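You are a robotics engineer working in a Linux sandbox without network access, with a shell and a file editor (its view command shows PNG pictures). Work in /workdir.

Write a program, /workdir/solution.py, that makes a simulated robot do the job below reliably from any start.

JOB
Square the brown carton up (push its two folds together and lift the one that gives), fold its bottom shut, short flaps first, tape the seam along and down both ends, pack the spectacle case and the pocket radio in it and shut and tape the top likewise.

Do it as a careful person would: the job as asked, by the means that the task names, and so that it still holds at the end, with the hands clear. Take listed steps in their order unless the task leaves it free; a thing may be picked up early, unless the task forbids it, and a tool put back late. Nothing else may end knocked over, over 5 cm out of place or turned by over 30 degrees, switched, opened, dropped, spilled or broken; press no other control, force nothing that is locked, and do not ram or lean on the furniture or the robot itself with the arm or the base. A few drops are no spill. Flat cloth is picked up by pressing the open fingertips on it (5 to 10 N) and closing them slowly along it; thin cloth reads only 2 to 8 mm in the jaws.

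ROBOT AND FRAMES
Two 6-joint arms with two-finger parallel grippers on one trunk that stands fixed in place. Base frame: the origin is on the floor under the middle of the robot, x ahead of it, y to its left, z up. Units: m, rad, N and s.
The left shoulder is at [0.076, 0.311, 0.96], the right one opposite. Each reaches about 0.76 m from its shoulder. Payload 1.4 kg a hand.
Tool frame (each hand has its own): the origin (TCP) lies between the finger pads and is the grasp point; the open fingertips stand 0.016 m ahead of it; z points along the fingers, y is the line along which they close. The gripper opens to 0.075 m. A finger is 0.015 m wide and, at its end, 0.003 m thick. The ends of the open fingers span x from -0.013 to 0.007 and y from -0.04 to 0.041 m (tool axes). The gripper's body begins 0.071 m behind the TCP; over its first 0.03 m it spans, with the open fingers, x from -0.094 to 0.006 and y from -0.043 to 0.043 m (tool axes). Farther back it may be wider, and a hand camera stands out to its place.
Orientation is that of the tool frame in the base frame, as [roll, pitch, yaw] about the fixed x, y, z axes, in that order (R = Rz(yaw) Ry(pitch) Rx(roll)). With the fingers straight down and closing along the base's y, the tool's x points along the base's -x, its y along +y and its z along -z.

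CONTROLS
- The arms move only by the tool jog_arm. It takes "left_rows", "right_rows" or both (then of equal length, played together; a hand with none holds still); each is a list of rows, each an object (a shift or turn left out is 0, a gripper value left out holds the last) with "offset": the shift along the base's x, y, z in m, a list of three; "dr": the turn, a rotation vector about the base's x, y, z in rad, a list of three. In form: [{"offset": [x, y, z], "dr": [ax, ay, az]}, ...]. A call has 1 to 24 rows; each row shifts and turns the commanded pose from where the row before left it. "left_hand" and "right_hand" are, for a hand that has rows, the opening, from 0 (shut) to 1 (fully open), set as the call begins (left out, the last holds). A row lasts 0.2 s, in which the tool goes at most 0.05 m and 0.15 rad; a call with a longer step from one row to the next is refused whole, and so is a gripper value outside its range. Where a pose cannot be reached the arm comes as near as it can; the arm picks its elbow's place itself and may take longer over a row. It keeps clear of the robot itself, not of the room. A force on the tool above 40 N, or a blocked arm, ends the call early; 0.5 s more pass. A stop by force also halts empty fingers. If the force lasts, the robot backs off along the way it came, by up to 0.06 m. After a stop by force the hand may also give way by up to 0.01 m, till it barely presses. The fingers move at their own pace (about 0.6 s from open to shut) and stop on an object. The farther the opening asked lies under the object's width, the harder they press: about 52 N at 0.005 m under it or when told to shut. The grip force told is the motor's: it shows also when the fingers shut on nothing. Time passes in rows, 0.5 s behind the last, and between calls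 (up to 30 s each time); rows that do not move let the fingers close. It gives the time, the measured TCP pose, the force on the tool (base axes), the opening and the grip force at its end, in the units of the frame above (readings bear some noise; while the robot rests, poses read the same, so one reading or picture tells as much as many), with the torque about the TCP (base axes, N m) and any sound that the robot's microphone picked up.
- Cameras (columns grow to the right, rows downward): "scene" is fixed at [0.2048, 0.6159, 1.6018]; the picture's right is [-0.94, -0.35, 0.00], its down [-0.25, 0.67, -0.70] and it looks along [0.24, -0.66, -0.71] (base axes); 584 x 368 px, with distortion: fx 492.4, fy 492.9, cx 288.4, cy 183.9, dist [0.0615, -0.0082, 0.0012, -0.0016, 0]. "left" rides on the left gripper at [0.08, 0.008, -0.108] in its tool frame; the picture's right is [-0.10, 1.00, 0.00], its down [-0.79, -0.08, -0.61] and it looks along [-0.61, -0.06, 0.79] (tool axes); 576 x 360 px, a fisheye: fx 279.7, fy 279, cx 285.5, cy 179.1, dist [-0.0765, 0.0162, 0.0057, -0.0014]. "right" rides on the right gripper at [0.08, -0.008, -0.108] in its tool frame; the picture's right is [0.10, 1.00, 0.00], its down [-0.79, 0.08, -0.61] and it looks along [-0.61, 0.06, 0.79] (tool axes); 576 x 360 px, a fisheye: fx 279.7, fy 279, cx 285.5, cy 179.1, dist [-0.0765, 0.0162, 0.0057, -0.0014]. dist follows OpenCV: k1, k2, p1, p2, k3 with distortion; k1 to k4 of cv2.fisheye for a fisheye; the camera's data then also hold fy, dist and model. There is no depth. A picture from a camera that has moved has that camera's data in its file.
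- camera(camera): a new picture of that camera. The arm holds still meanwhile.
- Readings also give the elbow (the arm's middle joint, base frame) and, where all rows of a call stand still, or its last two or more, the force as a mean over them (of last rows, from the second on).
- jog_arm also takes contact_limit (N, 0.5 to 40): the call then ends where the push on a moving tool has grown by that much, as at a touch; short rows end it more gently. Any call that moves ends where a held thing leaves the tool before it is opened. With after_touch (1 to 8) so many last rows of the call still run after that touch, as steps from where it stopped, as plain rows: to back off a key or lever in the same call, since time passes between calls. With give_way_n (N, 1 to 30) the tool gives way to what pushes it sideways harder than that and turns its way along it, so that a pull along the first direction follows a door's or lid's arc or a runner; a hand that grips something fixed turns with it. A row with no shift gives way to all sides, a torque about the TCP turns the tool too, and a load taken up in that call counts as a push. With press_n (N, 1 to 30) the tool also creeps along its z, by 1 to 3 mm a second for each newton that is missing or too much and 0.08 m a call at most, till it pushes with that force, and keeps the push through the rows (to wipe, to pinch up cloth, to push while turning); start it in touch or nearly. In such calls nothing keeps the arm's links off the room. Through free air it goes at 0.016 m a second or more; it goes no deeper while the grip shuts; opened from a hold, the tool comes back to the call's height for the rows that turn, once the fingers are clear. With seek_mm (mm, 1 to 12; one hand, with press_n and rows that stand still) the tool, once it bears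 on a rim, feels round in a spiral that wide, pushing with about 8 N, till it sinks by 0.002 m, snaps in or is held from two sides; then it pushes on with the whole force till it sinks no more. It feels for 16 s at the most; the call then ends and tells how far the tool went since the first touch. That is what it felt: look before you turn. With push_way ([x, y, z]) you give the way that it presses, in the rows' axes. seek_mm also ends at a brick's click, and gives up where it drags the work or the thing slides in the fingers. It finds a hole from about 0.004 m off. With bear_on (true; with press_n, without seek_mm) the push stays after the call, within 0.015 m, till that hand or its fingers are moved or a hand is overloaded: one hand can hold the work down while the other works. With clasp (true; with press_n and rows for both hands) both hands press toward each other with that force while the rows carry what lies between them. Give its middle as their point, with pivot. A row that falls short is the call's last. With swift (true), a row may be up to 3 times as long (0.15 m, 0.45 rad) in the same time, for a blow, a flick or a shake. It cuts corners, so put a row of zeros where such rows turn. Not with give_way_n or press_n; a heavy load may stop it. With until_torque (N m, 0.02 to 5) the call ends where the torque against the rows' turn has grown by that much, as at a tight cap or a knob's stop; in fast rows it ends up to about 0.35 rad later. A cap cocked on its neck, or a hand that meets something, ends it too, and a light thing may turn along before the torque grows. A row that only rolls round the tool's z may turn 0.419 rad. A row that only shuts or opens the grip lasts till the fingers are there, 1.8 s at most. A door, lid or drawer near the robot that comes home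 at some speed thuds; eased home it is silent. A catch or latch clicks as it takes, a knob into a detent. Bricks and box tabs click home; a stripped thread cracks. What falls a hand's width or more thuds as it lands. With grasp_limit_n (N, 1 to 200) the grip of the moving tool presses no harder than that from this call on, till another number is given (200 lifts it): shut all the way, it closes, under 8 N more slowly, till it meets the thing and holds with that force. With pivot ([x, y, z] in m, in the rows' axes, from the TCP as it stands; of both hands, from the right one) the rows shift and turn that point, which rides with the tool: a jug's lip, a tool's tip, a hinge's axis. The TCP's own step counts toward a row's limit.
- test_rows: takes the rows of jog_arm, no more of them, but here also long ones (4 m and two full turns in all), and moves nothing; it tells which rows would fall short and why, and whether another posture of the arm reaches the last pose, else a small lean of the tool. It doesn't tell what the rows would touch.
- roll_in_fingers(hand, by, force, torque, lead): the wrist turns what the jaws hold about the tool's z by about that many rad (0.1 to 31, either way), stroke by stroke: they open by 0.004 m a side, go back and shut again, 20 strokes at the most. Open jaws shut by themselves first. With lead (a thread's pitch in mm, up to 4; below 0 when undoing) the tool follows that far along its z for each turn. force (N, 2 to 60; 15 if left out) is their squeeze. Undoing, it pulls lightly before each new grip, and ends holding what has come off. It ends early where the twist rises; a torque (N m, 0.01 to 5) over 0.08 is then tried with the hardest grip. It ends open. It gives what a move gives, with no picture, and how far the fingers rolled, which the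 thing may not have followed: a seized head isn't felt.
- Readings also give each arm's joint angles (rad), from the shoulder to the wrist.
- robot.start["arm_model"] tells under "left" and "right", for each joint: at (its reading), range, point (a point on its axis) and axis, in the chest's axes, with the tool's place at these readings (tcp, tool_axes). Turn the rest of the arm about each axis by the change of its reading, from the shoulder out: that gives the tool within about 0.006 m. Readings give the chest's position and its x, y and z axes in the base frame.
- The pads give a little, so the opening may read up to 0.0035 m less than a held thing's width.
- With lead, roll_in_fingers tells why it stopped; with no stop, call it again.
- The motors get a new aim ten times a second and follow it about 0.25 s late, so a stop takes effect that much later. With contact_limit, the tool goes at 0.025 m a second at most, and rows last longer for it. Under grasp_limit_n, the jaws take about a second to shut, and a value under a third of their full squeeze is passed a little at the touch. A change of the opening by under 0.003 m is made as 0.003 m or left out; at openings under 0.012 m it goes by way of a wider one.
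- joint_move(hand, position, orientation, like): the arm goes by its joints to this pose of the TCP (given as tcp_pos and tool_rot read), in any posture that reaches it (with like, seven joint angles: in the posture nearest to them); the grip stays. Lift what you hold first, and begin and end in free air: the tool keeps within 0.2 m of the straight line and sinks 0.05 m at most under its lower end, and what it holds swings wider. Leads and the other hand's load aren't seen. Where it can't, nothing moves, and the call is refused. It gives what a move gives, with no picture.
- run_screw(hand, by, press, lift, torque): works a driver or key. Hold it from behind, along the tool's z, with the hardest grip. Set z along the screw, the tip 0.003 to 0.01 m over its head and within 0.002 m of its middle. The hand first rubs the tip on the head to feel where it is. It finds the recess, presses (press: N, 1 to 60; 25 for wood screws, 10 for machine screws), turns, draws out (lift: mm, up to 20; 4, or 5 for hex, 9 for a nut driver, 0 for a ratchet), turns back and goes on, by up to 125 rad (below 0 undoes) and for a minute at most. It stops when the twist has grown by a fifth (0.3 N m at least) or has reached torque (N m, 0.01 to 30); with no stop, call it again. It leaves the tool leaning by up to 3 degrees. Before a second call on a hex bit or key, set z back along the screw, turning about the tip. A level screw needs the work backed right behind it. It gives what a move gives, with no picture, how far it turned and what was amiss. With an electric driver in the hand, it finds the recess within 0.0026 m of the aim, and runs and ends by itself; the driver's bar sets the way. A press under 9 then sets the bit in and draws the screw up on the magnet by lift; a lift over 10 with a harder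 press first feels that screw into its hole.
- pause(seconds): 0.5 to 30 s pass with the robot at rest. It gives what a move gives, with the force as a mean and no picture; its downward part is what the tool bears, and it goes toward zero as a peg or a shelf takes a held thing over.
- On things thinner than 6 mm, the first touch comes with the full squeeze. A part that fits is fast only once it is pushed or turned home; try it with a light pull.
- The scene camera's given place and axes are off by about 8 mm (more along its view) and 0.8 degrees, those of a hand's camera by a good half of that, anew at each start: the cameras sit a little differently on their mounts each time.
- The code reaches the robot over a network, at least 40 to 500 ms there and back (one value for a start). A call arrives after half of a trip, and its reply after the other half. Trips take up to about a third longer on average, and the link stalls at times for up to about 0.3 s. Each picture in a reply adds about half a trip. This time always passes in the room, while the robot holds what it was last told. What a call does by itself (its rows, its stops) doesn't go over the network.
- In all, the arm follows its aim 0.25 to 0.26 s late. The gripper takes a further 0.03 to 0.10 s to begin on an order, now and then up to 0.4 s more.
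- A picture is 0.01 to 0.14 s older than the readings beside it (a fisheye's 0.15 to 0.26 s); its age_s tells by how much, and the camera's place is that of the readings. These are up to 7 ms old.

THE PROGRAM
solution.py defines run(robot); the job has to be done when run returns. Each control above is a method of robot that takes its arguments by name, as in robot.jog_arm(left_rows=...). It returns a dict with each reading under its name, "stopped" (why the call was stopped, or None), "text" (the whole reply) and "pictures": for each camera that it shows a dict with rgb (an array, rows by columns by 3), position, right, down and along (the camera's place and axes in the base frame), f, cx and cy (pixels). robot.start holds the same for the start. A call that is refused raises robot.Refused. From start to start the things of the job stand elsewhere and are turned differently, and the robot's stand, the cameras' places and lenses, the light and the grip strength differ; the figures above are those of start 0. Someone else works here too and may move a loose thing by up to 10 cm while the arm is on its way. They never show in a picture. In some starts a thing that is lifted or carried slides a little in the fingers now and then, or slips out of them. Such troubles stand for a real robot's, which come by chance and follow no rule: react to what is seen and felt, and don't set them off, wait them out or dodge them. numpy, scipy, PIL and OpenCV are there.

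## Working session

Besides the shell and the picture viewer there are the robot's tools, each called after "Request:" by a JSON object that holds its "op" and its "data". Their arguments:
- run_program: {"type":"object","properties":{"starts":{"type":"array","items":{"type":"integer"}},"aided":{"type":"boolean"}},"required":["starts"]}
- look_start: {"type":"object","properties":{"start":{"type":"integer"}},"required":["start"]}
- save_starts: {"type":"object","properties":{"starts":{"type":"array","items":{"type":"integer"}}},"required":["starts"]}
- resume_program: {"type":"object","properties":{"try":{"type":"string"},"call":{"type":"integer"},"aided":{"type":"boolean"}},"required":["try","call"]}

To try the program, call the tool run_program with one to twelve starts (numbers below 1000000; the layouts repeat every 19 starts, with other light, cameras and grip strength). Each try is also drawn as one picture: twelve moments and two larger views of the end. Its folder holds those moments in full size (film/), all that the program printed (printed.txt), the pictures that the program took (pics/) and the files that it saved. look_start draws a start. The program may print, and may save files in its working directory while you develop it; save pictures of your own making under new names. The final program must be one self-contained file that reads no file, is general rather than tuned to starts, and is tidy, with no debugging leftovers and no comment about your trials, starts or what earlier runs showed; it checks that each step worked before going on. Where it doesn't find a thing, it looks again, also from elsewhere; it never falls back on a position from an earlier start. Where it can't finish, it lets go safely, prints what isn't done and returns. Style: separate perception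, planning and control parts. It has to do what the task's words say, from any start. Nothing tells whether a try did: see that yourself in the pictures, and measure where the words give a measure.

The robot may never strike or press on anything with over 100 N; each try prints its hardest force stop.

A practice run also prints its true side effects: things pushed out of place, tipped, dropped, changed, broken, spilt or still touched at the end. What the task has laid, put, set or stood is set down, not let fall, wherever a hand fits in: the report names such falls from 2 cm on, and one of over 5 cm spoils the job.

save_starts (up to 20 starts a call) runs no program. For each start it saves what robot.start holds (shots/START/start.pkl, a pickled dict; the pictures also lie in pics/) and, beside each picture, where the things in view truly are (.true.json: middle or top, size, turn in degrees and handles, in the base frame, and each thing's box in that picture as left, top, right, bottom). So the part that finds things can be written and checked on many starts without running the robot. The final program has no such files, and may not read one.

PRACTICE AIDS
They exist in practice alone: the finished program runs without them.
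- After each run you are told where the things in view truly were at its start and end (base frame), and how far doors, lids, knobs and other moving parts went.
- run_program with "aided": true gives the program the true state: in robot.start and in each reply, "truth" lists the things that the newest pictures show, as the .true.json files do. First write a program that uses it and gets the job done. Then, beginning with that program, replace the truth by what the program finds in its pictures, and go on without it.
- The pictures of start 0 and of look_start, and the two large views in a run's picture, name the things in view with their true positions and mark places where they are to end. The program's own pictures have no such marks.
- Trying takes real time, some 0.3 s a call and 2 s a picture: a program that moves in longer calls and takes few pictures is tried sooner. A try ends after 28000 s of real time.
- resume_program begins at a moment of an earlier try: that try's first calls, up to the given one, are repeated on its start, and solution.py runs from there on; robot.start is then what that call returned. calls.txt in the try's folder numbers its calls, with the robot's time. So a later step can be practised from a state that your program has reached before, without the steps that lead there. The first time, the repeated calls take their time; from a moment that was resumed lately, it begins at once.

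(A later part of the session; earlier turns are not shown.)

```bash
cd /workdir; cat dev/src/6_control* dev/src/2_robot*
```

```text
# ======================================================================================================================
# Control
# ======================================================================================================================
class Arms:
    """Drives the soft arms. Their commands lead the aims by what the wanted force, the load and friction take."""
    MOST_BIAS, MOST_LEAD = np.array([0.04, 0.04, 0.04, 0.1, 0.1, 0.1]), 0.115

    def __init__(self, robot, calibration):
        self.robot, self.calibration, self.reading = robot, calibration, robot.start
        self.command = {hand: read_pose(self.reading, hand) for hand in HANDS}
        self.aim = {hand: Aim(*self.pose(hand), at=ZERO) for hand in HANDS}
        self.bias = {hand: np.zeros(6) for hand in HANDS}
        self.load = {hand: None for hand in HANDS}
        self.sounds = ''

    def pose(self, hand):
        offsets, shift = self.calibration.offsets(hand)
        tcp, axes = ARMS[hand].pose(read_joints(self.reading, hand) + offsets)
        return tcp + shift, axes

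    def point(self, hand, at=TIP):
        tcp, axes = self.pose(hand)
        return tcp + axes @ at

    def joints(self, hand):
        return ARMS[hand].solve(*self.pose(hand))[0]

    def gap(self, hand):
        return self.reading[hand + '_finger_gap']

    def grips(self, hand, kind):
        """Whether the fingers are as far apart as such a thing is wide, or a little more if it sits askew."""
        return -0.006 < self.gap(hand) - kind.width < 0.2 * kind.width + 0.002

    def shape(self, hand, gap=0.0):
        """Spheres round the hand and what it carries, in the tool frame."""
        return self.load[hand].shape() if self.load[hand] else hand_spheres(max(gap, self.gap(hand)))

    def spheres(self, hand):
        return ARMS[hand].spheres(self.joints(hand), self.shape(hand))

    def held(self, hand):
        return self.load[hand].held(*self.pose(hand))

    def call(self, control, **arguments):
        try:
            reply = getattr(self.robot, control)(**arguments)
        except self.robot.Refused as refusal:
            raise Trouble(f'the robot refused a call: {refusal}') from None
        if 'left_tcp_pos' in reply:
            self.reading = reply
        self.sounds += str(reply.get('heard', ''))
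        return reply

    def wait(self, seconds):
        self.call('pause', seconds=seconds)

    def relax(self, hand):
        """Makes the pose that the hand is in its command."""
        self.command[hand] = read_pose(self.reading, hand)
        self.call('joint_move', hand=hand, position=list(self.reading[hand + '_tcp_pos']),
                  orientation=list(self.reading[hand + '_tool_rot']), like=list(self.reading[hand + '_joint angles']))

    def follow(self, paths, step, **options):
        """Takes the commands of the hands through their lists of poses, in rows of at most `step`."""
        rows = {hand: [] for hand in paths}
        last = {hand: self.command[hand] for hand in paths}
        for poses in zip(*paths.values()):
            moves = [(tcp - last[hand][0], turn_between(last[hand][1], axes)) for hand, (tcp, axes) in zip(paths, poses)]
            count = int(max(max(norm(shift) / step, norm(turn) / 0.145) for shift, turn in moves)) + 1
            for hand, (shift, turn) in zip(paths, moves):
                rows[hand] += [{'offset': (shift / count).tolist(), 'dr': (turn / count).tolist()}] * count
            last = dict(zip(paths, poses))
        for first in range(0, max(map(len, rows.values())), 24):
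            reply = self.call('jog_arm', **{hand + '_rows': rows[hand][first:first + 24] for hand in rows}, **options)
            if reply['stopped']:
                self.command = {hand: read_pose(self.reading, hand) for hand in HANDS}
                raise Trouble(reply['stopped'])
            if any('out of reach' in key for key in reply):
                for hand in paths:
                    self.relax(hand)
                raise Trouble('a pose was out of reach')
        self.command.update(last)

    def lead(self, hand, aim):
        """The command that brings the tool to an aim."""
        arm, load = ARMS[hand], self.load[hand]
        offsets, shift = self.calibration.offsets(hand)
        q = arm.solve(*aim.moved(-shift).pose())[0]
        ahead = self.bias[hand] - offsets + arm.lead(q, aim.at, aim.bearable(hand, self.MOST_LEAD).force)
        if load:
            ahead = ahead + arm.lead(q, load.in_tool(load.kind.MASS_CENTRE), load.kind.WEIGHT * UP)
        return arm.pose(np.clip(q + ahead, arm.LOW + 0.01, arm.HIGH - 0.01))

    def send(self, aims, step=0.02, **options):
        """Moves each hand through its list of aims. Gives how far each is off its last aim."""
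        self.aim.update({hand: path[-1] for hand, path in aims.items()})
        self.follow({hand: [self.lead(hand, aim) for aim in path] for hand, path in aims.items()}, step, **options)
        return {hand: self.point(hand, path[-1].at) - path[-1].point for hand, path in aims.items()}

    def learn(self, hand, excused=ZERO):
        """Takes most of the hand's error into its commands, but for the part that is due to what it touches."""
        wanted = ARMS[hand].solve(*self.aim[hand].moved(excused).pose())[0]
        self.bias[hand] = np.clip(self.bias[hand] + 0.7 * (wanted - self.joints(hand)), -self.MOST_BIAS, self.MOST_BIAS)

    def sweep(self, aims_at, values, step=0.02):
        """Moves the hands through the aims that a function gives them for each of the values."""
        stations = [aims_at(value) for value in values]
        return self.send({hand: [aims[hand] for aims in stations] for hand in stations[0]}, step)

    def track(self, aims_at, values, step=0.02, feel=ZERO):
        """Sweeps and learns; in the direction `feel` the hands' places are left to what they touch."""
        errors = self.sweep(aims_at, values, step)
        for hand, error in errors.items():
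            self.learn(hand, feel * (error @ feel))
        return errors

    def reach(self, aims, step=0.02, within=0.003):
        """Goes straight to one aim for each hand, in free air, and trims."""
        for _ in range(3):
            errors = self.track(lambda _: aims, range(2), step)
            if max(norm(error) for error in errors.values()) < within:
                break

    def grip(self, hand, gap, rows=5, **options):
        self.follow({hand: [self.command[hand]] * rows}, 0.01, **{hand + '_hand': gap / OPEN}, **options)

    def travel(self, hand, aim, boxes, gap=None):
        """Goes to an aim round the boxes and the other arm, slowly where they are near. The fingers go to `gap`."""
        arm, here, shape, other = ARMS[hand], self.joints(hand), self.shape(hand, gap or 0.0), self.spheres(OTHER[hand])
        goal, margin = arm.solve(*aim.pose())
        way = route(arm, here, goal, shape, boxes, other)
        if margin < 0 or way is None:
            raise Trouble(f'the {hand} hand finds no way to {aim.point.round(2)}')
        joints = np.vstack([np.linspace(first, last, 150) for first, last in zip([here, *way], way)])
        tcp, axes = arm.pose(joints)
        moves = np.maximum(norm(np.diff(tcp, axis=0)), 0.3 * norm(turn_between(axes[:-1], axes[1:])))
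        free = room(arm.spheres(joints[1:], shape), boxes, other).min(-1)
        rows = np.cumsum(moves / np.clip(0.55 * free, 0.014, 0.037))
        path = [Aim(tcp[k], axes[k], at=ZERO) for k in np.searchsorted(rows, np.arange(1, rows[-1]))]
        self.bias[hand] = np.zeros(6)
        self.send({hand: path + [aim]}, 0.048, **({} if gap is None else {hand + '_hand': gap / OPEN}))


class Roller:
    """Runs the tape gun's roller over a carton by feel. `felt` is how far the carton has proved to be off its place."""

    def __init__(self, arms, seam):
        self.arms, self.seam, self.felt, self.error = arms, seam, ZERO, ZERO

    def roll(self, *stations, feel=ZERO, step=0.01, heed=0.008):
        """Rolls through the stations, feeling for the carton in the direction `feel`. Gives the sounds on the way."""
        def aims_at(station):
            aim = self.seam.rolling(*station)
            return {'right': aim.moved(self.felt, aim.force)}

        self.arms.sounds = ''
        self.error = self.arms.track(aims_at, stations * (2 if len(stations) == 1 else 1), step, feel)['right']
        self.felt = np.clip(self.felt + feel * np.clip(self.error @ feel, -heed, heed), -0.025, 0.025)
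        note('roll', stations[-1], self.error @ self.seam.carton.axes, self.felt @ self.seam.carton.axes, np.degrees(turn_between(self.seam.rolling(*stations[-1]).axes, self.arms.pose('right')[1]) @ self.seam.carton.axes).round(), (self.arms.reading['right_force'] @ self.seam.carton.axes).round(), self.arms.sounds)
        return self.arms.sounds

    def roll_each(self, stations, **options):
        return ''.join(self.roll(station, **options) for station in stations)


class Eyes:
    """Takes the pictures and keeps the world up to date with them."""

    def __init__(self, arms, world):
        self.arms, self.world, self.calibration, self.tints = arms, world, arms.calibration, {}

    def view(self, name, picture, reading):
        joints = {hand: read_joints(reading, hand) for hand in HANDS}
        robot = np.vstack([ARMS[hand].spheres(joints[hand], hand_spheres(reading[hand + '_finger_gap'])) for hand in HANDS])
        view = View(name, picture, joints.get(name), robot, self.tints.get(name))
        self.tints[name] = view.tint
        return self.calibration.correct(view)

    def shoot(self, names=HANDS + ('scene',)):
        self.arms.wait(0.5)
        return [self.view(name, self.arms.call('camera', camera=name)['pictures'][name], self.arms.reading)
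                for name in names]

    def first_views(self):
        """New views and those from the start; the open fingers in them tell where the hands' cameras sit."""
        start = self.arms.robot.start
        views = self.shoot()
        views += [self.view(name, picture, start) for name, picture in start['pictures'].items()]
        for hand in HANDS:
            self.calibration.mount[hand] = mount_shift(hand, [view for view in views if view.name == hand])
        return [self.calibration.correct(view) for view in views]

    def survey(self, views):
        """Looks for all things anywhere on the table. Tells whether those of the job were found."""
        things = [search(views, Carton(0.48, -0.2, -90, corner=2), (0.2, 0.35, 90))[0],
                  search(views, Gun(0.48, -0.45, 0), (0.2, 0.45, 180))[0]]
        for view in views:
            if view.name in HANDS:
                align(view, things)
        sightings = self.calibration.fit(views, things, [], (14, 10, 7, 5, 3, 3))
        self.calibration.learn(sightings[0])
        things = [sighting.thing for sighting in sightings]
        views = [self.calibration.correct(view) for view in views]
        radio = search(views, Radio(0.48, 0.15, 0), (0.2, 0.3, 90))[0]
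        things += [radio, search(views, Case(radio.x, radio.y, radio.yaw), (0.2, 0.2, 90))[0]]
        sightings = self.calibration.fit(views, things, [])
        self.calibration.learn(sightings[0])
        carton, gun, radio, case = (sighting.thing for sighting in sightings)
        tray = search(views, Tray(*(radio.place + case.place)[:2] / 2, case.yaw), (0.06, 0.06, 30))[0]
        leaflet = search(views, Leaflet(0.7, -0.15, -90), (0.18, 0.3, 40))[0]
        carton = carton.at(carton.place, wrap(carton.yaw + 90, 180) - 90)
        for thing in (carton, gun.at(gun.place, wrap(gun.yaw)), radio, case, tray, leaflet):
            self.world.put(thing)
        self.world.front = table_edge(views, np.array([0.05, -0.5, 0]), heading(0), 0.6 * heading(90))[0]
        corner = np.array([self.world.front + 0.02, tray.y + 0.62, 0])
        self.world.left = table_edge(views, corner, heading(-90), 0.15 * heading(0))[1]
        note('survey', [s.agreement for s in sightings], self.world.things, self.world.front, self.world.left)
        return all(sighting.agreement > 0.45 for sighting in sightings)

    def sighting(self, views, guess, screens, spread=None):
        """Fits a thing to the views, after a search within a spread if one is given."""
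        views = [self.calibration.correct(view) for view in views]
        guess = search(views, guess, spread)[0] if spread else guess
        return self.calibration.fit(views, [guess], screens, (20, 14, 9, 6, 4, 3))[0]

    def locate(self, name, views):
        """Fits a thing where it should be, else near there, in each state that it may be in. Tells if it was found."""
        guesses, screens = (self.world.things[name], *self.world.otherwise[name]), self.world.surroundings(name)
        screens += self.world.carton.parts() if name != Carton.name else []
        screens += [box for hand in HANDS if self.arms.load[hand] for box in self.arms.held(hand).parts()]
        found = []
        for guesses, spread in ((guesses, None), (dict.fromkeys([*guesses, *guesses[0].fallen()]), guesses[0].roaming)):
            found += [self.sighting(views, guess, screens, spread) for guess in guesses]
            best = max(found, key=lambda sighting: sighting.worth)
            note('locate', name, found[-len(guesses):])
            if best.worth > 0.78:
                break
        if best.worth < 0.55:
            return False
        self.calibration.learn(best)
        self.world.put(best.thing)
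        return True

    def locate_load(self, hand, views):
        """Finds how a thing sits in the fingers. Tells whether it was seen."""
        reaches = (30, 20, 14, 9, 6, 4, 3)
        held, agreement, _, _ = self.calibration.fit(views, [self.arms.held(hand)], self.world.obstacles(), reaches)[0]
        tcp, axes = self.arms.pose(hand)
        note('load', agreement, (tcp - held.centre) @ held.axes - self.arms.load[hand].point, np.degrees(turn_between(held.axes.T @ axes, self.arms.load[hand].axes)))
        if agreement > 0.5:
            self.arms.load[hand] = Grasp(held.kind, (tcp - held.centre) @ held.axes, held.axes.T @ axes)
        return agreement > 0.5


# ======================================================================================================================
# The robot's model
# ======================================================================================================================
HANDS = ('left', 'right')
OTHER = {'left': 'right', 'right': 'left'}
SIDES = {'left': -1, 'right': 1}
OPEN = 0.075
TIP = np.array([-0.003, 0.0, 0.016])
TRUNK = span((-0.3, -0.39, 0), (0.163, 0.39, 0.893))


class Arm:
    """Joints: a yaw, three pitches, the wrist's yaw and its roll. At zero the upper arm stands, the rest is level."""
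    LOW = np.array([-2.58, -1.536, -1.25, -1.536, -1.5, -2.06])
    HIGH = np.array([2.58, 2.06, 1.483, 1.536, 1.5, 2.06])
    STIFFNESS = np.array([80.0, 80.0, 80.0, 10.0, 10.0, 10.0])
    SHOULDER, UPPER, FORE, WRIST = 0.02, 0.264, np.array([0.245, 0.0, 0.06]), 0.074
    FLANGE = np.array([[0.0, 0.0, 1.0], [0.0, 1.0, 0.0], [-1.0, 0.0, 0.0]])
    TCP = np.array([0.044, 0.0, 0.1663])
    LINK_RADII = np.array([0.036, 0.04, 0.04, 0.045, 0.05])

    def __init__(self, base):
        self.base = np.array(base)

    def chain(self, q):
        """The TCP, the tool's axes, and a point and the direction of each joint's axis."""
        plane = about(2, q[..., 0])
        upper, fore, link = (plane @ about(1, q[..., 1:k].sum(-1)) for k in (2, 3, 4))
        shoulder = self.base + self.SHOULDER * plane[..., 0]
        elbow = shoulder + self.UPPER * upper[..., 2]
        wrist = elbow + fore @ self.FORE
        flange = wrist + self.WRIST * link[..., 0]
        axes = link @ about(2, q[..., 4]) @ about(0, q[..., 5]) @ self.FLANGE
        points = np.stack([0 * shoulder + self.base, shoulder, elbow, wrist, flange, flange], -2)
        ways = np.stack([plane[..., 2], plane[..., 1], plane[..., 1], plane[..., 1], link[..., 2], axes[..., 2]], -2)
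        return flange + axes @ self.TCP, axes, points, ways

    def pose(self, q):
        return self.chain(q)[:2]

    def solve(self, tcp, axes):
        """The joint angles for a pose, and by how much they stay within their ranges."""
        flange = tcp - axes @ self.TCP - self.base
        yaw = np.arctan2(flange[..., 1], flange[..., 0])
        m = about(2, -yaw) @ axes @ self.FLANGE.T
        pitch = np.arctan2(-m[..., 2, 0], m[..., 0, 0])
        out = norm(flange[..., :2]) - self.SHOULDER - self.WRIST * np.cos(pitch)
        up = flange[..., 2] + self.WRIST * np.sin(pitch)
        a, b, c = self.UPPER, norm(self.FORE), np.hypot(out, up)
        bend = np.arccos(np.clip((c * c - a * a - b * b) / (2 * a * b), -1, 1))
        shoulder = np.arctan2(out, up) - np.arctan2(b * np.sin(bend), a + b * np.cos(bend))
        elbow = bend - np.pi / 2 + np.arctan2(self.FORE[2], self.FORE[0])
        q = np.stack([yaw, shoulder, elbow, wrap(pitch - shoulder - elbow, 2 * np.pi),
                      np.arcsin(np.clip(m[..., 1, 0], -1, 1)), np.arctan2(-m[..., 1, 2], m[..., 1, 1])], -1)
        return q, np.minimum(np.minimum(q - self.LOW, self.HIGH - q).min(-1), 10 * (a + b - c))

    def lead(self, q, at, force):
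        """How far the joints' aims must lie ahead of q for the tool's point `at` to push with a force."""
        tcp, axes, points, ways = self.chain(q)
        return np.cross(ways, (tcp + axes @ at)[..., None, :] - points) @ force / self.STIFFNESS

    def spheres(self, q, hand):
        """Spheres round the hand (given in its own frame) and the links, in the base frame."""
        tcp, axes, points, ways = self.chain(q)
        elbow, wrist = points[..., 2, :], points[..., 3, :]
        motor = points[..., 4, :] + 0.055 * ways[..., 4, :]
        links = np.stack([motor] + [wrist + (elbow - wrist) * t for t in np.linspace(0, 1, 4)], -2)
        centres = np.concatenate([tcp[..., None, :] + hand[:, :3] @ np.swapaxes(axes, -1, -2), links], -2)
        radii = np.broadcast_to(np.r_[hand[:, 3], self.LINK_RADII][:, None], centres.shape[:-1] + (1,))
        return np.concatenate([centres, radii], -1)


ARMS = {'left': Arm((0.06, 0.3, 0.96)), 'right': Arm((0.06, -0.3, 0.96))}


def read_pose(reading, hand):
    return np.array(reading[hand + '_tcp_pos']), Rotation.from_euler('xyz', reading[hand + '_tool_rot']).as_matrix()


def read_joints(reading, hand):
    return ARMS[hand].solve(*read_pose(reading, hand))[0]


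def hand_spheres(gap):
    """Spheres that fill the wedge-shaped fingers, the gripper's body and the camera on its stalk."""
    fingers = ((0.0, (-0.022, 0.003), 0.002, 0.003), (-0.02, (-0.043, -0.02, 0.002), 0.005, 0.005),
               (-0.04, (-0.065, -0.035, 0.0), 0.009, 0.008), (-0.058, (-0.083, -0.045, -0.007), 0.015, 0.014))
    spheres = [(x, side * (gap / 2 + y), z, r) for z, xs, y, r in fingers for x in xs for side in (-1, 1)]
    spheres += [(x, y, -0.085, 0.016) for x in (-0.08, -0.045, -0.008) for y in (-0.033, 0, 0.033)]
    spheres += [(-0.044, 0, z, 0.034) for z in (-0.12, -0.15, -0.18)]
    return np.array(spheres + [(0.09, 0, -0.118, 0.018), (0.06, 0, -0.12, 0.008), (0.03, 0, -0.12, 0.008)])


def tip_toward(axes, way):
    """The point of the shut fingertips that first meets a surface lying in that direction."""
    return TIP + np.array([0.005, 0.002, 0]) * np.clip(way @ axes / 0.25, -1, 1)


def camera_mount(hand):
    """The hand camera's place and its axes (right, down, along) in the tool frame."""
    side = SIDES[hand]
    return np.array([0.08, -0.008 * side, -0.108]), frame([-0.61, 0.06 * side, 0.79], [0.1 * side, 1, 0])
```

```bash
cd /workdir; sed -n 245,358p dev/src/7_skills.py
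```

```text
            points = {hand: [spot(hand, carton, share, apart + off) for share, off in zip(shares, offs)] for hand in HANDS}
            along = np.array([heading(way(carton, share)[1]) for share in shares])
            axes = {hand: attitude(hand, points[hand], shares, scenes, ways=-side * along, spin=spin)[0]
                    for hand, side in SIDES.items()}
            return {hand: Aim(points[hand][0], axes[hand](0)) for hand in HANDS}, axes

        def aims_at(share, off=0.0):
            along = heading(way(carton, share)[1])
            return {hand: Aim(spot(hand, carton, share, half + off), axes[hand](share), -side * force * along * (off == 0),
                              tip_toward(axes[hand](share), -side * along)).bearable(hand, 0.095)
                    for hand, side in SIDES.items()}

        axes = self.approach(Carton.name, plan, 0.0)
        carton, half, reached = self.world.carton, apart, 0
        self.world.put(outcome(carton), carton)
        self.arms.reach(aims_at(0, 0.02), within=0.01)
        self.arms.reach(aims_at(0, 0.007), within=0.004)
        for share in [0, 0, *stops]:
            errors = self.arms.sweep(aims_at, np.linspace(reached, share, 4)[1:])
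            along, reached = heading(way(carton, share)[1]), share
            wider = (errors['right'] - errors['left']) @ along / 2
            half += wider
            note('clasp', share, half, errors['left'], errors['right'])
            if abs(half - apart) > 0.012:
                raise Trouble('the carton is not between the fingertips')
            for hand, side in SIDES.items():
                self.arms.learn(hand, side * wider * along)
        self.arms.sweep(lambda off: aims_at(1, off), [1e-4, 0.015, 0.035])

    def shift(self, target):
        """Slides the squared carton toward another place: by its end walls, unless its long walls face the hands.

        An open carton is taken low, where the push neither topples nor shears it.
        """
        def way(carton, share):
            there = carton.toward(target, share)
            return there.centre - below * UP, there.yaw - 90 * lengthwise, there.hull()

        start = self.world.carton
        lengthwise, below = start.yaw > -24, 0.0 if start.shut else 0.052 if start.lying else 0.015
        if lengthwise:
            target = target.at(target.place, max(target.yaw, -45))
        stops = np.linspace(0, 1, 2 + int(start.apart(target) / 0.025))
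        self.clasp(way, lambda carton: carton.toward(target, 1), [*stops[1:], 1], 7.0 if start.shut else 5.0,
                   np.radians(target.yaw - start.yaw) * UP, SIDE if lengthwise else END)

    def tip_over(self):
        """Turns the standing carton away from the robot till it lies on a long wall.

        The hands turn with it, and keep its lower edge just off the table even if it trails them.
        """
        def way(carton, share):
            tilt = 90 * share
            axes = carton.axes @ about(0, -np.radians(tilt))
            rise = max(SIDE * sin(t) + carton.depth * cos(t) for t in (tilt, tilt * share ** 0.6))
            rise += np.interp(share, [0, 0.06, 0.6, 1], [0, 0.018, 0.01, 0])
            middle = carton.place + 0.04 * share * carton.across + (TABLE + rise) * UP
            return middle - 0.025 * axes[:, 1], carton.yaw, [Box(middle, axes, np.array([END, SIDE, carton.depth]))]

        def outcome(carton):
            return Carton(*(carton.place + 0.04 * carton.across)[:2], carton.yaw, shut=True)

        self.clasp(way, outcome, [0.06, *np.linspace(0, 1, 9)[1:], 1], 12.0, -np.pi / 2 * self.world.carton.along)

    # -------------------------------------------------------------------------------------------------------- folding
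    def fold(self, *choices):
        """Of several choices of strokes for the hands, makes the easiest; the fingertips stay on the flaps."""
        def plan(carton):
            others = {OTHER[hand]: self.arms.spheres(hand) for hand in self.holding}
            strokes, axes = easiest_strokes(carton, choices, self.world.surroundings(), others)
            return {hand: Aim(strokes[hand].touch(carton, 0, 0.025)[0], axes[hand](0)) for hand in strokes}, (strokes, axes)

        def aim(hand, bend, off=0.0):
            point, normal = strokes[hand].touch(carton, bend, off)
            turn = axes[hand](bend / full_bend(carton, {hand: strokes[hand]}))
            return Aim(point, turn, strokes[hand].force(carton, bend) * (off == 0), tip_toward(turn, -normal))

        strokes, axes = self.approach(Carton.name, plan, 0.0)
        carton = self.world.carton
        full = full_bend(carton, strokes)
        self.arms.reach({hand: aim(hand, 0, 0.012) for hand in strokes}, within=0.004)
        bends = [0, *np.linspace(0, full, 2 + int(full / 11)), full + 2]
        for first, last in zip(bends, bends[1:]):
            errors = self.arms.sweep(lambda bend: {hand: aim(hand, bend) for hand in strokes}, np.linspace(first, last, 4)[1:])
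            for hand, stroke in strokes.items():
                self.arms.learn(hand, errors[hand] * UP * stroke.holds(carton, last))
                reached = min(last, full_bend(carton, {hand: stroke}))
                back = [aim(hand, bend, 0.001).moved(0.012 * UP) for bend in np.linspace(reached, reached / 3, 10)]
                rise = (carton.centre[2] + 0.142 - back[-1].point[2]) * UP - 0.025 * back[-1].axes[:, 2] * [1, 1, 0]
                self.holding[hand] = back + [back[-1].moved(rise)]
            lag = max(errors[hand] @ stroke.touch(carton, last)[1] for hand, stroke in strokes.items())
            note('fold', last, lag * 1000, *errors.values(), *(self.arms.reading[hand + '_force'] for hand in strokes))
            if lag > 0.015:
                raise Trouble('a flap does not fold')
        self.world.put(carton.folded({stroke.wall: stroke.angle for stroke in strokes.values()}))

    def crease(self, wall):
        """Bends a long flap in so far that it stays over the short flaps' edges."""
        def plan(carton):
            creasing = Creasing(carton, wall).choose_slant(self.world.surroundings(), self.arms.spheres('right'))
            return {'left': creasing.aim(carton.flaps[wall], 0.06)}, creasing.slant

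        arms, slant = self.arms, self.approach(Carton.name, plan, Creasing.GAP)
        creasing, start = Creasing(self.world.carton, wall, slant), self.world.carton.flaps[wall]
        arms.reach({'left': creasing.aim(start, 0.045)}, within=0.004)
        arms.reach({'left': creasing.aim(start)}, 0.012, 0.004)
        arms.grip('left', 0.0, 7, grasp_limit_n=40)
        note('crease', 0, arms.gap('left'))
        self.feel_pinch('flap')
        angles = np.linspace(start, Creasing.DEEPEST, 7)
        for first, last in zip(angles, [*angles[1:], angles[-1]]):
            errors = arms.track(lambda angle: {'left': creasing.aim(angle, force=-3 * cos(angle) * UP)},
                                np.linspace(first, last, 4)[1:])
            lag = np.degrees(norm(turn_between(arms.pose('left')[1], creasing.aim(last).axes)))
```

```bash
cd /workdir; grep -n "^class \|^def \|    def " dev/src/5_planning.py | tr '\n' ';' | cut -c1-5000; echo; sed -n '/^class Seam/,/^def [a-z_]*(/p' dev/src/5_planning.py
```

```text
5:class Aim:;12:    def pose(self):;15:    def moved(self, shift, force=ZERO):;18:    def bearable(self, hand, most):;26:def poses_of(aims):;30:def room(spheres, boxes, other=None):;39:def route(arm, start, goal, shape, boxes, other):;45:    def far(a, b):;48:    def free(q):;53:    def clear(q):;57:    def joined(a, b):;81:def way_out(hand, tcp, axes, shape, boxes, other):;85:    def score(ways):;93:def viewpoint(hand, target, wanted, boxes, other):;97:    def poses(p):;103:    def score(p):;112:def ease(hand, tcp, axes, scenes, shape, other=None):;121:def overall(eases):;129:def purchase(axes, ways):;135:def attitude(hand, points, shares, scenes, other=None, tilt=90, ways=None, spin=ZERO):;143:    def rate(axes):;148:    def varied(seed, p, shares):;165:def footing(carton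, world):;172:def best_place(thing, rate, start, spread, content=0.0):;179:class Squaring:;186:    def __init__(self, carton, prising_attitude=PRISING_ATTITUDES[0]):;196:    def right_fold(self, corner):;199:    def raised(self, corner):;204:    def nudge(self, point, side, swing, tilt, lean, force):;211:    def backing(self, corner, off=0.0, up=0.0, force=ZERO):;215:    def prising(self, corner, off=0.0, up=0.002, force=ZERO):;221:    def ramping(self, corner, off=0.0, up=0.0, force=ZERO):;228:    def postures(self, hand):;235:    def ease(self, boxes):;245:def squaring_place(world):;250:    def rate(there):;259:def pinching(centre, axes, wall, angle, slant, side, reach):;271:class Upending:;278:    def __init__(self, carton, target, pinch=None):;281:    def pose(self, share):;290:    def tool_pose(self, share, back, pinch):;301:    def aim(self, share, back=0.0, force=ZERO):;304:    def astride(self, back):;307:    def ease(self, pinches, boxes, count=None):;315:    def choose_pinch(self, boxes):;322:def upending_place(carton, world, target):;324:    def rate(there):;331:class Creasing:;335:    def __init__(self, carton, wall, slant=None):;338:    def tool_pose(self, angle, back, slant):;342:    def aim(self, angle, back=0.0, force=ZERO):;345:    def choose_slant(self, boxes, other):;356:class Grasp:;365:    def opening(self):;368:    def in_tool(self, points):;371:    def shape(self):;377:    def held(self, tcp, axes):;381:    def on(self, thing, up=0.0, force=ZERO):;385:    def before(self, thing, back=BACK):;390:    def stations(self, thing):;394:    def skewed(self, hand, thing, boxes):;399:        def axes(skews):;402:        def rate(skews):;417:def taking_ease(hand, grasps, thing, boxes):;423:class Seam:;436:    def __init__(self, carton, grasp=TAPING):;441:    def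 rolling(self, along, up, dip, push=0.0, lift=0.0):;446:    def pressing(self, up=0.0, force=ZERO):;450:    def swept(self, stations):;455:    def ease(self, boxes):;462:    def steadying_ease(self, boxes):;467:        def rate(holds):;475:    def holds(self, holds):;480:    def steadying(self, boxes):;489:class Stroke(namedtuple('Stroke', 'wall side angle hold', defaults=[0])):;495:    def angle_at(self, carton, bend):;498:    def touch(self, carton, bend, off=0.0):;505:    def holds(self, carton, bend):;508:    def force(self, carton, bend):;516:def full_bend(carton, strokes):;520:def folding_attitude(hand, carton, strokes, boxes, other=None):;536:def easiest_strokes(carton, choices, boxes, others):;550:def folding_place(carton, world):;552:    def rate(there):;559:def taping_place(carton, world, content=0.0):;563:    def rate(there):;572:def tipping_place(carton, world):;574:    def rate(there):;583:def clear_place(carton, world):;585:    def rate(there):;591:def carrying_for(guns, world):;597:def parking_place(gun, carrying, work, world):;601:    def rate(there):;612:def resting_place(home, carrying, world):;616:    def rate(there):;624:class Packing:;631:    def __init__(self, kind, turn=0, tilt=41):;636:    def way(self, carton):;643:    def retaking(self, item, carton):;650:    def ease(self, stations, boxes):;658:def packing_for(item, carton, boxes):;660:    def rate(packing):;668:def is_berthed(item, carton):;676:def drawing_for(item, carton, boxes):;688:def nominal_packing(world):;692:def packing_place(carton, world, content=0.0):;699:    def rate(there):;708:def pinch_for(trays, world):;718:def tray_place(world):;724:    def clearance(there):;727:    def rate(there):;

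class Seam:
    """The way of the tape over a standing carton, from its right end to its left.

    A station is the roller's place along the carton and above its top, and the dip of the gun's nose.
    """
    WALL, OVER, LOW = END + Gun.ROLLER_RADIUS, Gun.ROLLER_RADIUS, -0.045
    START = [(0.175, -0.01, 80), (0.155, LOW, 80), (WALL, LOW, 80), (WALL, 0.0, 80), (0.07, OVER, 79)]
    MIDDLE = [(0.03, OVER, 52), (-0.02, OVER, 40)]
    FINISH = [(-0.07, OVER, 35), (-0.11, OVER, 30), (-WALL, -0.01, 28), (-WALL, LOW, 28), (-WALL, LOW, 56)]
    HOLDS = np.array([(0, 0.012, -64, 55, 64), (0, 0.024, -57, 55, 61), (-0.015, 0.031, -58, 58, 74),
                      (-0.028, 0.033, -57, 60, 75), (-0.01, 0.031, -52, 58, 61), (-0.026, 0.038, -52, 58, 66),
                      (-0.02, 0.036, -50, 58, 60), (-0.028, 0.042, -50, 61, 68), (-0.04, 0.058, -43, 56, 57)])

    def __init__(self, carton, grasp=TAPING):
        self.carton, self.along, self.grasp, self.aside = carton, carton.along, grasp, 0.05 * carton.across + 0.02 * UP
        self.tilt = np.interp(norm((carton.top - ARMS['left'].base) * [1, 1, 0]) + 0.3 * (carton.top[2] - 0.905),
                              [0.58, 0.7], [38, 60])

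    def rolling(self, along, up, dip, push=0.0, lift=0.0):
        gun = frame(-self.carton.across, self.along * cos(dip) - UP * sin(dip))
        return Aim(self.carton.top + along * self.along + up * UP, gun @ self.grasp.axes,
                   push * self.along + lift * UP, self.grasp.in_tool(Gun.ROLLER))

    def pressing(self, up=0.0, force=ZERO):
        """The left hand's open fingers on both long flaps."""
        return Aim(self.carton.top - 0.025 * self.along + up * UP, tool(self.carton.yaw, self.tilt), force)

    def swept(self, stations):
        """Spheres round the right arm and the gun at the stations."""
        q = ARMS['right'].solve(*poses_of([self.rolling(*station) for station in stations]))[0]
        return ARMS['right'].spheres(q, self.grasp.shape()).reshape(-1, 4)

    def ease(self, boxes):
        aims = [self.rolling(*station) for station in self.START + self.MIDDLE + self.FINISH]
        taping = ease('right', *poses_of(aims), [boxes] * len(aims), self.grasp.shape())
        pressing = ease('left', *poses_of([self.pressing(), self.pressing(0.07)]), [boxes] * 2, hand_spheres(0.05),
                        self.swept(self.START[:-1]))
        return min(taping.min(), pressing.min(), self.steadying_ease(boxes)(self.HOLDS).max() + 0.25)

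    def steadying_ease(self, boxes):
        """A function that rates rows of holds on the top: the tip's place along and across, its swing, tilt and roll."""
        carton, shape = self.carton, hand_spheres(0)
        stations = ((ZERO, self.swept(self.FINISH)), (self.aside, self.swept(self.START[-1:] + self.MIDDLE)))

        def rate(holds):
            points, axes = self.holds(holds)
            eases = [ease('left', (points + shift - axes @ TIP)[:, None], axes[:, None], [boxes + carton.hull()], shape, other)
                     for shift, other in stations]
            return np.minimum(np.min(eases, 0)[:, 0], 0.9) - np.abs(holds[:, :2]) @ [3, 10]

        return rate

    def holds(self, holds):
        offsets = np.clip(holds[:, :2], [-0.055, 0], [0.055, 0.062])
        points = self.carton.top + offsets @ np.array([self.along, self.carton.across]) + 0.002 * UP
        return points, tool(self.carton.yaw + holds[:, 2], holds[:, 3], holds[:, 4])

    def steadying(self, boxes):
        """Where the left fingertips can hold the carton down, near its middle and clear of the tape gun's finish."""
        rate = self.steadying_ease(boxes)
        score, best = maximise(rate, self.HOLDS[np.argmax(rate(self.HOLDS))], [0.02, 0.01, 8, 6, 15], 64, 8)
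        points, axes = self.holds(best[None])
        note('steadying', score, best)
        return Aim(points[0], axes[0])


class Stroke(namedtuple('Stroke', 'wall side angle hold', defaults=[0])):
    """A fingertip's push on a flap: how far aside from its middle, and to which angle.

    With `hold`, the flap comes to lie on something at about that angle, and the tip then bears on it that much harder.
    """

    def angle_at(self, carton, bend):
        return min(carton.flaps[self.wall] + bend, self.angle)

    def touch(self, carton, bend, off=0.0):
        """The fingertip's place when the flap is bent by so much, and the flap's normal."""
        angle = self.angle_at(carton, bend)
        reach = np.interp(angle, [0, 50, 140], [0.064, 0.058, 0.042]) if self.wall < NEAR else 0.054
        point, normal = carton.on_flap(self.wall, angle, reach, self.side)
        return point + off * normal, normal

    def holds(self, carton, bend):
        return self.hold > 0 and carton.flaps[self.wall] + bend > self.angle + 1

    def force(self, carton, bend):
        """The push on the flap; on an upright one it also bears down, which keeps the carton from sliding."""
        angle, normal = self.angle_at(carton, bend), self.touch(carton, bend)[1]
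        push = np.interp(angle, [0, 100, 143, 154], [3, 3.5, 5, 7]) if self.wall < NEAR else 5.5
        push *= np.interp(angle - carton.flaps[self.wall], [0, 25], [0.3, 1])
        return -push * (normal + 0.25 * max(cos(angle), 0) * UP) - self.hold * self.holds(carton, bend) * UP


def full_bend(carton, strokes):
```

```bash
cd /workdir; sed -n 1,38p dev/src/5_planning.py; sed -n 110,178p dev/src/5_planning.py; sed -n 548,592p dev/src/5_planning.py; cat dev/hook.py dev/note.py dev/at.py
```

```text
# ======================================================================================================================
# Planning
# ======================================================================================================================
@dataclass(frozen=True, eq=False)
class Aim:
    """The tool's point `at` (in its own frame) is to be at `point`, pushing with `force`."""
    point: np.ndarray
    axes: np.ndarray
    force: np.ndarray = field(default_factory=ZERO.copy)
    at: np.ndarray = field(default_factory=TIP.copy)

    def pose(self):
        return self.point - self.axes @ self.at, self.axes

    def moved(self, shift, force=ZERO):
        return Aim(self.point + shift, self.axes, force, self.at)

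    def bearable(self, hand, most):
        """The aim with no more force than a command that leads by `most` gives; a longer lead counts as a block."""
        arm = ARMS[hand]
        q = arm.solve(*self.pose())[0]
        lead = norm(arm.pose(q + arm.lead(q, self.at, self.force))[0] - arm.pose(q)[0])
        return self.moved(ZERO, self.force * most / max(lead, most))


def poses_of(aims):
    return tuple(map(np.array, zip(*(aim.pose() for aim in aims))))


def room(spheres, boxes, other=None):
    """The free distance round each sphere: to the table, the trunk, the boxes and the other arm's spheres."""
    centres = spheres[..., :3]
    free = np.minimum(centres[..., 2] - TABLE, box_distance(centres, boxes + [TRUNK]))
    if other is not None:
        free = np.minimum(free, sphere_distance(centres, other) - np.minimum(1.5 * spheres[..., 3], 0.025))
    return free - spheres[..., 3]




def ease(hand, tcp, axes, scenes, shape, other=None):
    """How easily a hand takes a row of poses, each among its own boxes: 1 is ample, below 0 it cannot."""
    q, margin = ARMS[hand].solve(tcp, axes)
    spheres = ARMS[hand].spheres(q, shape)
    free = np.stack([room(spheres[..., k, :, :], boxes, other) for k, boxes in enumerate(scenes)], -2)
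    from_tips = np.r_[norm((shape[:, :3] - TIP) * [1, 0, 1]), np.ones(len(Arm.LINK_RADII))]
    return np.minimum(np.minimum(margin / 0.35, (free / np.minimum(0.25 * from_tips, 0.02)).min(-1)), 1.2)


def overall(eases):
    return eases.min(-1) + 0.1 * eases.mean(-1)


ATTITUDES = np.array([tool(yaw, tilt, roll) for yaw in range(0, 360, 20) for tilt in (10, 28, 46, 64, 80)
                      for roll in range(0, 360, 30)])


def purchase(axes, ways):
    """How well shut fingertips hold on surfaces in these directions: 1 with a flank, below 0 with their slippery end."""
    flank, end = ((ways * axes[..., k]).sum(-1) for k in (1, 2))
    return (np.degrees(np.arctan2(np.abs(flank), end)) - 33) / 10


def attitude(hand, points, shares, scenes, other=None, tilt=90, ways=None, spin=ZERO):
    """The easiest axes for a shut hand whose tip goes through the points, as a function of the share of the way.

    The fingers are at most `tilt` from pointing down and, if they can, keep a hold on surfaces in the directions
    `ways`. On its way the hand turns by about the rotation vector `spin`. Also gives how easy it is.
    """
    points, shape = np.array(points), hand_spheres(0)

    def rate(axes):
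        eases = ease(hand, points - axes @ TIP, axes, scenes, shape, other)
        easy = overall(eases - 3 * np.maximum(cos(tilt) + axes[..., 2, 2], 0))
        return easy if ways is None else easy + np.clip(np.minimum(purchase(axes, ways).min(-1), 2 * easy), 0, 1)

    def varied(seed, p, shares):
        turn = (p[..., None, 3:] + spin / 2) * (2 * np.clip(shares, 0, 1)[:, None] - 1)
        return turned(turn) @ turned(p[..., None, :3]) @ seed

    tried = varied(ATTITUDES[:, None], np.zeros(6), shares)
    reached = np.argsort(-ARMS[hand].solve(points - tried @ TIP, tried)[1].min(-1))[:300]
    seeds, scores, best = ATTITUDES[reached], rate(tried[reached]), []
    for _ in range(3):
        seed = seeds[np.argmax(scores)]
        scores[(seeds * seed).sum((1, 2)) > 2.2] = -np.inf
        best.append((*maximise(lambda p: rate(varied(seed, p, shares)) - (0.15 + 0.7 * norm(spin)) * norm(p[:, 3:]),
                               np.zeros(6), [0.2] * 3 + [0.12] * 3), seed))
    score, p, seed = max(best, key=lambda found: found[0])
    note('attitude', hand, score, np.degrees(2 * p[3:] + spin), '' if ways is None else purchase(varied(seed, p, shares), ways).min())
    return (lambda share: varied(seed, p, [share])[0]), score


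def footing(carton, world):
    """How well a carton is placed: 1 if it is well on the table and clear of the other things, below 0 if it is not."""
    hull = carton.hull()[0]
    inside = carton.x - world.front - (0.06 if carton.lying or carton.shut else np.abs(hull.axes[0]) @ hull.half - 0.025)
    return min(inside, *(plan_distance(hull, box) for box in world.surroundings() + world.reserved)) / 0.018


def best_place(thing, rate, start, spread, content=0.0):
    """The thing at the place that rates best, sought round an x, y and yaw; it stays if that gains less than `content`."""
    score, best = maximise(lambda rows: np.array([rate(thing.at(row, row[2])) for row in rows]), start, spread, 40, 6)
    note('place', rate.__qualname__.split('.')[0], score, best, rate(thing))
    return thing if rate(thing) > score - content else thing.at(best, best[2])




def folding_place(carton, world):
    """Where, and how turned, both hands reach the standing carton's short flaps with ease."""
    def rate(there):
        away = np.hypot(3 * (there.x - 0.42), 2 * (there.y + 0.13)) + 0.015 * abs(there.yaw + 80)
        return min(footing(there, world), 1) - away

    return best_place(carton, rate, [0.44, -0.16, -80], [0.03, 0.05, 4])


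def taping_place(carton, world, content=0.0):
    """Where, and how turned, the standing carton is best taped."""
    boxes = world.surroundings(Gun.name)

    def rate(there):
        shut = there.folded(dict.fromkeys(range(4), 90))
        placing = min(footing(shut, world), (there.x - world.front - 0.07) / 0.02)
        away = 1.5 * np.hypot(there.x - 0.44, there.y + 0.11) + 0.01 * abs(there.yaw + 39)
        return min(Seam(shut).ease(boxes), placing, 1) - away

    return best_place(carton, rate, [0.47, -0.13, -40], [0.025, 0.04, 5], content)


def tipping_place(carton, world):
    """Where the standing carton is best tipped away from the robot."""
    def rate(there):
        lying = Carton(*(there.place + 0.04 * there.across)[:2], there.yaw, shut=True)
        edge = there.x - carton.depth * there.across[0] - END * abs(there.along[0]) - world.front
        placing = min(footing(there, world), footing(lying, world), edge / 0.02 + 2.5, 1)
        return placing - 2 * np.hypot(there.x - 0.43, there.y + 0.12) - 0.015 * abs(there.yaw + 78)

    return best_place(carton, rate, [0.45, -0.15, -78], [0.03, 0.04, 6])


def clear_place(carton, world):
    """The nearest place at which the carton leaves the reserved places free."""
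    def rate(there):
        return min(footing(there, world), 1) - 3 * there.apart(carton) - 0.005 * abs(there.yaw + 70)

    return best_place(carton, rate, [carton.x, carton.y - 0.03, -60], [0.02, 0.05, 10], 0.3)


def carrying_for(guns, world):
    """The first grasp that takes the tape gun with ease at each of these places, else the easiest."""


# ---- dev hook: truth log, saved state
import pickle, base64, zlib, traceback, sys, time, dataclasses, os
CALL = [0]; NO = [0]; TRUTH = {}; SHOTS = []; LOG = []; STOP = None; RESUME = None; JOB = [None]
def freeze(v):
    if isinstance(v, type): return ('@t', v.__name__)
    if isinstance(v, Packing): return ('@p', v.kind.__name__, PACKINGS[v.kind].index(v))
    if dataclasses.is_dataclass(v): return ('@d', type(v).__name__, {f.name: freeze(getattr(v, f.name)) for f in dataclasses.fields(v)})
    if isinstance(v, (World, Calibration)): return ('@o', type(v).__name__, freeze(vars(v)))
    if isinstance(v, (Stroke, Box)): return ('@s', tuple(v), type(v).__name__)
    if isinstance(v, dict): return {k: freeze(x) for k, x in v.items()}
    if isinstance(v, (list, tuple)): return type(v)(freeze(x) for x in v)
    return v.copy() if isinstance(v, np.ndarray) else v
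def thaw(v):
    if isinstance(v, tuple) and v and isinstance(v[0], str):
        if v[0] == '@t': return globals()[v[1]]
        if v[0] == '@p': return PACKINGS[globals()[v[1]]][v[2]]
        if v[0] == '@s': return globals()[v[2]](*v[1])
        if v[0] == '@d':
            K = globals()[v[1]]; return K(**{k: thaw(x) for k, x in v[2].items() if k in {f.name for f in dataclasses.fields(K)}})
        if v[0] == '@o':
            o = globals()[v[1]](); vars(o).update(thaw(v[2])); return o
    if isinstance(v, dict): return {k: thaw(x) for k, x in v.items()}
    if isinstance(v, (list, tuple)): return type(v)(thaw(x) for x in v)
    return v
def true_carton(T):
    W = {n.split()[2]: t for n, t in T.items() if n.endswith('wall')}; C = {k: np.array(t['centre']) for k, t in W.items()}
    f = T.get('brown carton'); o = {}
    if f: C['front'] = np.array(f['centre']); o['yaw'] = f['yaw']; o['tilt'] = f['tilt']
    for k in ('left', 'right', 'back'):
        if k in W: o['corner'] = W[k]['now'] if k != 'back' else 180 - W[k]['now']; break
    for a, b in (('front', 'back'), ('left', 'right')):
        if a in C and b in C: o['c'] = (C[a] + C[b]) / 2
    if 'c' not in o and f and f['tilt'] < 3 and 'corner' in o: o['c'] = C['front'] + 0.075 * cos(o['corner']) * heading(f['yaw'])
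    if 'left' in C and 'right' in C: o['yaw'] = bearing(C['right'] - C['left']); o['roll'] = np.degrees(np.arcsin(unit(C['right'] - C['left'])[2]))
    o['flaps'] = ' '.join(m[0] + ':' + '/'.join('%.0f' % T[n]['now'] if n in T else '-' for n in ('brown carton %s %s flap' % (w, m) for w in ('left', 'right', 'front', 'back'))) for m in ('bottom', 'top'))
    return o
def true_other(T, name):
    n = {'tape gun': 'red tape gun', 'tray': 'lost property tray'}.get(name, name)
    if n not in T: return None
    t = T[n]; c = np.array(t['centre'])
    if name == 'tape gun': c = c + yawed(t['yaw']) @ [-0.075, -0.018, 0]
    return dict(c=c, yaw=t['yaw'] + 90 * (name in ('spectacle case', 'tray')), tilt=t['tilt'])
def versus(thing, T):
    o = true_carton(T) if thing.name == 'carton' else true_other(T, thing.name)
    if not o or not T: return ''
    s = 'ERR'
    if 'c' in o: s += ' %.0f %.0f' % tuple(1000 * (thing.place - o['c'])[:2]) + ' z%.3f' % o['c'][2]
    if 'yaw' in o: s += ' y%.1f' % wrap(thing.yaw - o['yaw'], 180)
    if 'tilt' in o: s += ' t%d' % o['tilt']
    if 'corner' in o: s += ' c=%.0f' % o['corner']
    return s + ' ' + o.get('flaps', '')
_call, _view, _locate, _shoot, _survey = Arms.call, Eyes.view, Eyes.locate, Eyes.shoot, Eyes.survey
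def call_(self, control, **a):
    CALL[0] += 1; r = _call(self, control, **a)
    if control == 'camera': TRUTH.update({t['name']: t for t in r.get('truth', [])})
    if r.get('stopped') or any('out of reach' in k for k in r): both('  #%d STOP' % CALL[0], str(r.get('stopped'))[:150], [k[:5] + str(r[k])[:90] for k in r if 'out of reach' in k])
    if r.get('heard') and str(r['heard']).replace('rip', '').replace('snap', '').strip(', '): both('  #%d heard' % CALL[0], str(r['heard'])[:60])
    return r
def view_(self, name, picture, reading):
    v = _view(self, name, picture, reading)
    v.raw = dict(name=name, call=CALL[0] if reading is not self.arms.robot.start else 0, lens={k: x for k, x in picture.items() if k != 'rgb'}, tint=v.tint,
                 reading={k: x for k, x in reading.items() if k not in ('pictures', 'text', 'truth', 'arm_model')}, shapes={h: hand_spheres(reading[h + '_finger_gap']) for h in HANDS})
    return v
def shoot_(self, *a, **k):
    TRUTH.clear(); return _shoot(self, *a, **k)
def dump():
    pickle.dump(LOG, open('looks.pkl', 'wb'))
def locate_(self, name, views, *a, **k):
    LOG.append(dict(name=name, call=CALL[0], views=[v.raw for v in views], world=freeze(self.world), cal=freeze(self.calibration), truth=dict(TRUTH), args=freeze((a, k)),
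                    by=[sys._getframe(i).f_code.co_name for i in (1, 2, 3)])); dump()
    SEEN.clear(); ok = _locate(self, name, views, *a, **k)
    NO[0] += not ok
    (both if not ok and NO[0] < 7 or 'look' not in QUIET else lambda *a: print(*a, file=DETAIL, flush=True))('  #%d look' % CALL[0], 'ok' if ok else 'NO', *SEEN, _fmt(self.world.things[name]), versus(self.world.things[name], TRUTH))
    return ok
_load = Eyes.locate_load
def load_(self, hand, views):
    LOG.append(dict(name='load', call=CALL[0], views=[v.raw for v in views], world=freeze(self.world), cal=freeze(self.calibration), truth=dict(TRUTH), hand=hand, load=freeze(self.arms.load[hand]), by=[sys._getframe(i).f_code.co_name for i in (1, 2, 3)])); dump()
    return _load(self, hand, views)
Eyes.locate_load = load_
def survey_(self, views):
    ok = _survey(self, views); print('  #%d survey' % CALL[0], ok, *[n[:4] + ' ' + versus(t, TRUTH).split(' b:')[0] for n, t in self.world.things.items() if n != 'leaflet']); return ok
Arms.call, Eyes.view, Eyes.locate, Eyes.shoot, Eyes.survey = call_, view_, locate_, shoot_, survey_
def both(*a): print(*a); print(*a, file=DETAIL, flush=True)
TROUBLES = []; MOST = 3
SEEN = []; _note = note
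def note(tag, *a):
    if tag == 'locate': SEEN.append(','.join('%.2f/%.1f' % (s.agreement, 1000 * s.doubt) for s in a[1]))
    elif tag == 'TROUBLE':
        both('#%d TROUBLE' % CALL[0], [f.name for f in traceback.extract_tb(a[0].__traceback__)[1:] if f.name not in ('<lambda>', 'follow', 'send', 'sweep', 'track')]); TROUBLES.append(1)
        if len(TROUBLES) >= MOST: raise KeyboardInterrupt
    elif tag in QUIET: print(tag, *map(_fmt, a), file=DETAIL, flush=True)
    else: _note(tag, *a)
    if tag == 'STEP':
        j = JOB[0]; print('#%d t=%.0f' % (CALL[0], j.arms.reading['time']), a[0], file=DETAIL)
        pickle.dump(dict(call=CALL[0], step=a[0], job=freeze({k: v for k, v in vars(j).items() if k not in ('arms', 'eyes')}), tints=j.eyes.tints,
                         arms=freeze({k: v for k, v in vars(j.arms).items() if k not in ('robot', 'reading')})), open('state_%d.pkl' % CALL[0], 'wb'))
        print('#%d %s' % (CALL[0], a[0][:12]), end=' ')
        if STOP and a[0].startswith(STOP): raise KeyboardInterrupt
QUIET |= {'drag', 'rim', 'place', 'slide', 'upend', 'clasp', 'crease', 'fold', 'roll', 'attitude', 'survey', 'STEP', 'steadying', 'packing for', 'look', 'gap', 'pressing', 'strokes', 'upending', 'creasing', 'peek', 'squaring place', 'folding place', 'taping place', 'tipping place', 'parking place', 'packing place'}
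DETAIL = open('detail.txt', 'w') if 'OFFLINE' not in globals() else open(os.devnull, 'w')
_init, _steps, _run = Job.__init__, Job.steps, run
def init_(self, robot):
    _init(self, robot); JOB[0] = self
    if RESUME:
        S = pickle.loads(zlib.decompress(base64.b64decode(RESUME))); CALL[0] = S['call']
        vars(self).update(thaw(S['job'])); vars(self.arms).update(thaw(S['arms'])); self.eyes = Eyes(self.arms, self.world); self.eyes.tints = S['tints']; self.first = S['step']
        for n in self.world.things: self.world.otherwise.setdefault(n, ())
def steps_(self):
    L = _steps(self); first = vars(self).pop('first', None)
    return L[[s[0] for s in L].index(first):] if first else L
Job.__init__, Job.steps = init_, steps_
def run(robot):
    t = time.process_time()
    try: _run(robot)
    except KeyboardInterrupt: pass
    except Exception as e: print('#%d FAIL' % CALL[0], repr(e), [f.name + ':%d' % f.lineno for f in traceback.extract_tb(e.__traceback__)[2:]])
    print('end #%d t=%.0f cpu=%.0f' % (CALL[0], JOB[0].arms.reading['time'], time.process_time() - t))


QUIET = set()
def _fmt(v):
    if isinstance(v, Carton): return 'C(%.3f %.3f %.1f %s c%.1f %s)' % (v.x, v.y, v.yaw, 'ly' if v.lying else 'up', v.corner, np.round(v.flaps).astype(int).tolist())
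    if isinstance(v, Thing): return '%s(%.3f %.3f %.1f)' % (v.name[:4], v.x, v.y, v.yaw)
    if isinstance(v, dict): return ' '.join(_fmt(x) for x in v.values())
    if isinstance(v, np.ndarray) and v.shape == (3,) and abs(v).max() < 0.12: return str(np.round(1000 * v).astype(int).tolist()).replace(', ', ' ')
    if isinstance(v, (np.ndarray, list, tuple)): return '(' + ' '.join(_fmt(x) for x in v) + ')'
    if isinstance(v, (float, np.floating)): return '%.3g' % v
    return str(v)
def note(tag, *a):
    if tag not in QUIET: print(tag, *map(_fmt, a), flush=True)
"""at.py RUN CALL STEP: writes /tmp/state_at.pkl, the state at the last look up to that call (hands relaxed on resuming)."""
import sys, pickle, glob, re
run, call, step = sys.argv[1], int(sys.argv[2]), sys.argv[3]
c = max(k for k in (int(re.findall(r'state_(\d+)', f)[0]) for f in glob.glob(f'runs/{run}/state_*.pkl')) if k <= call)
S = pickle.load(open(f'runs/{run}/state_{c}.pkl', 'rb'))
L = [l for l in pickle.load(open(f'runs/{run}/looks.pkl', 'rb')) if l['call'] <= call][-1]
S['job']['world'], S['arms']['calibration'], S['call'], S['step'] = L['world'], L['cal'], call, step
pickle.dump(S, open('/tmp/state_at.pkl', 'wb')); print(c, L['call'], L['name'])
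```

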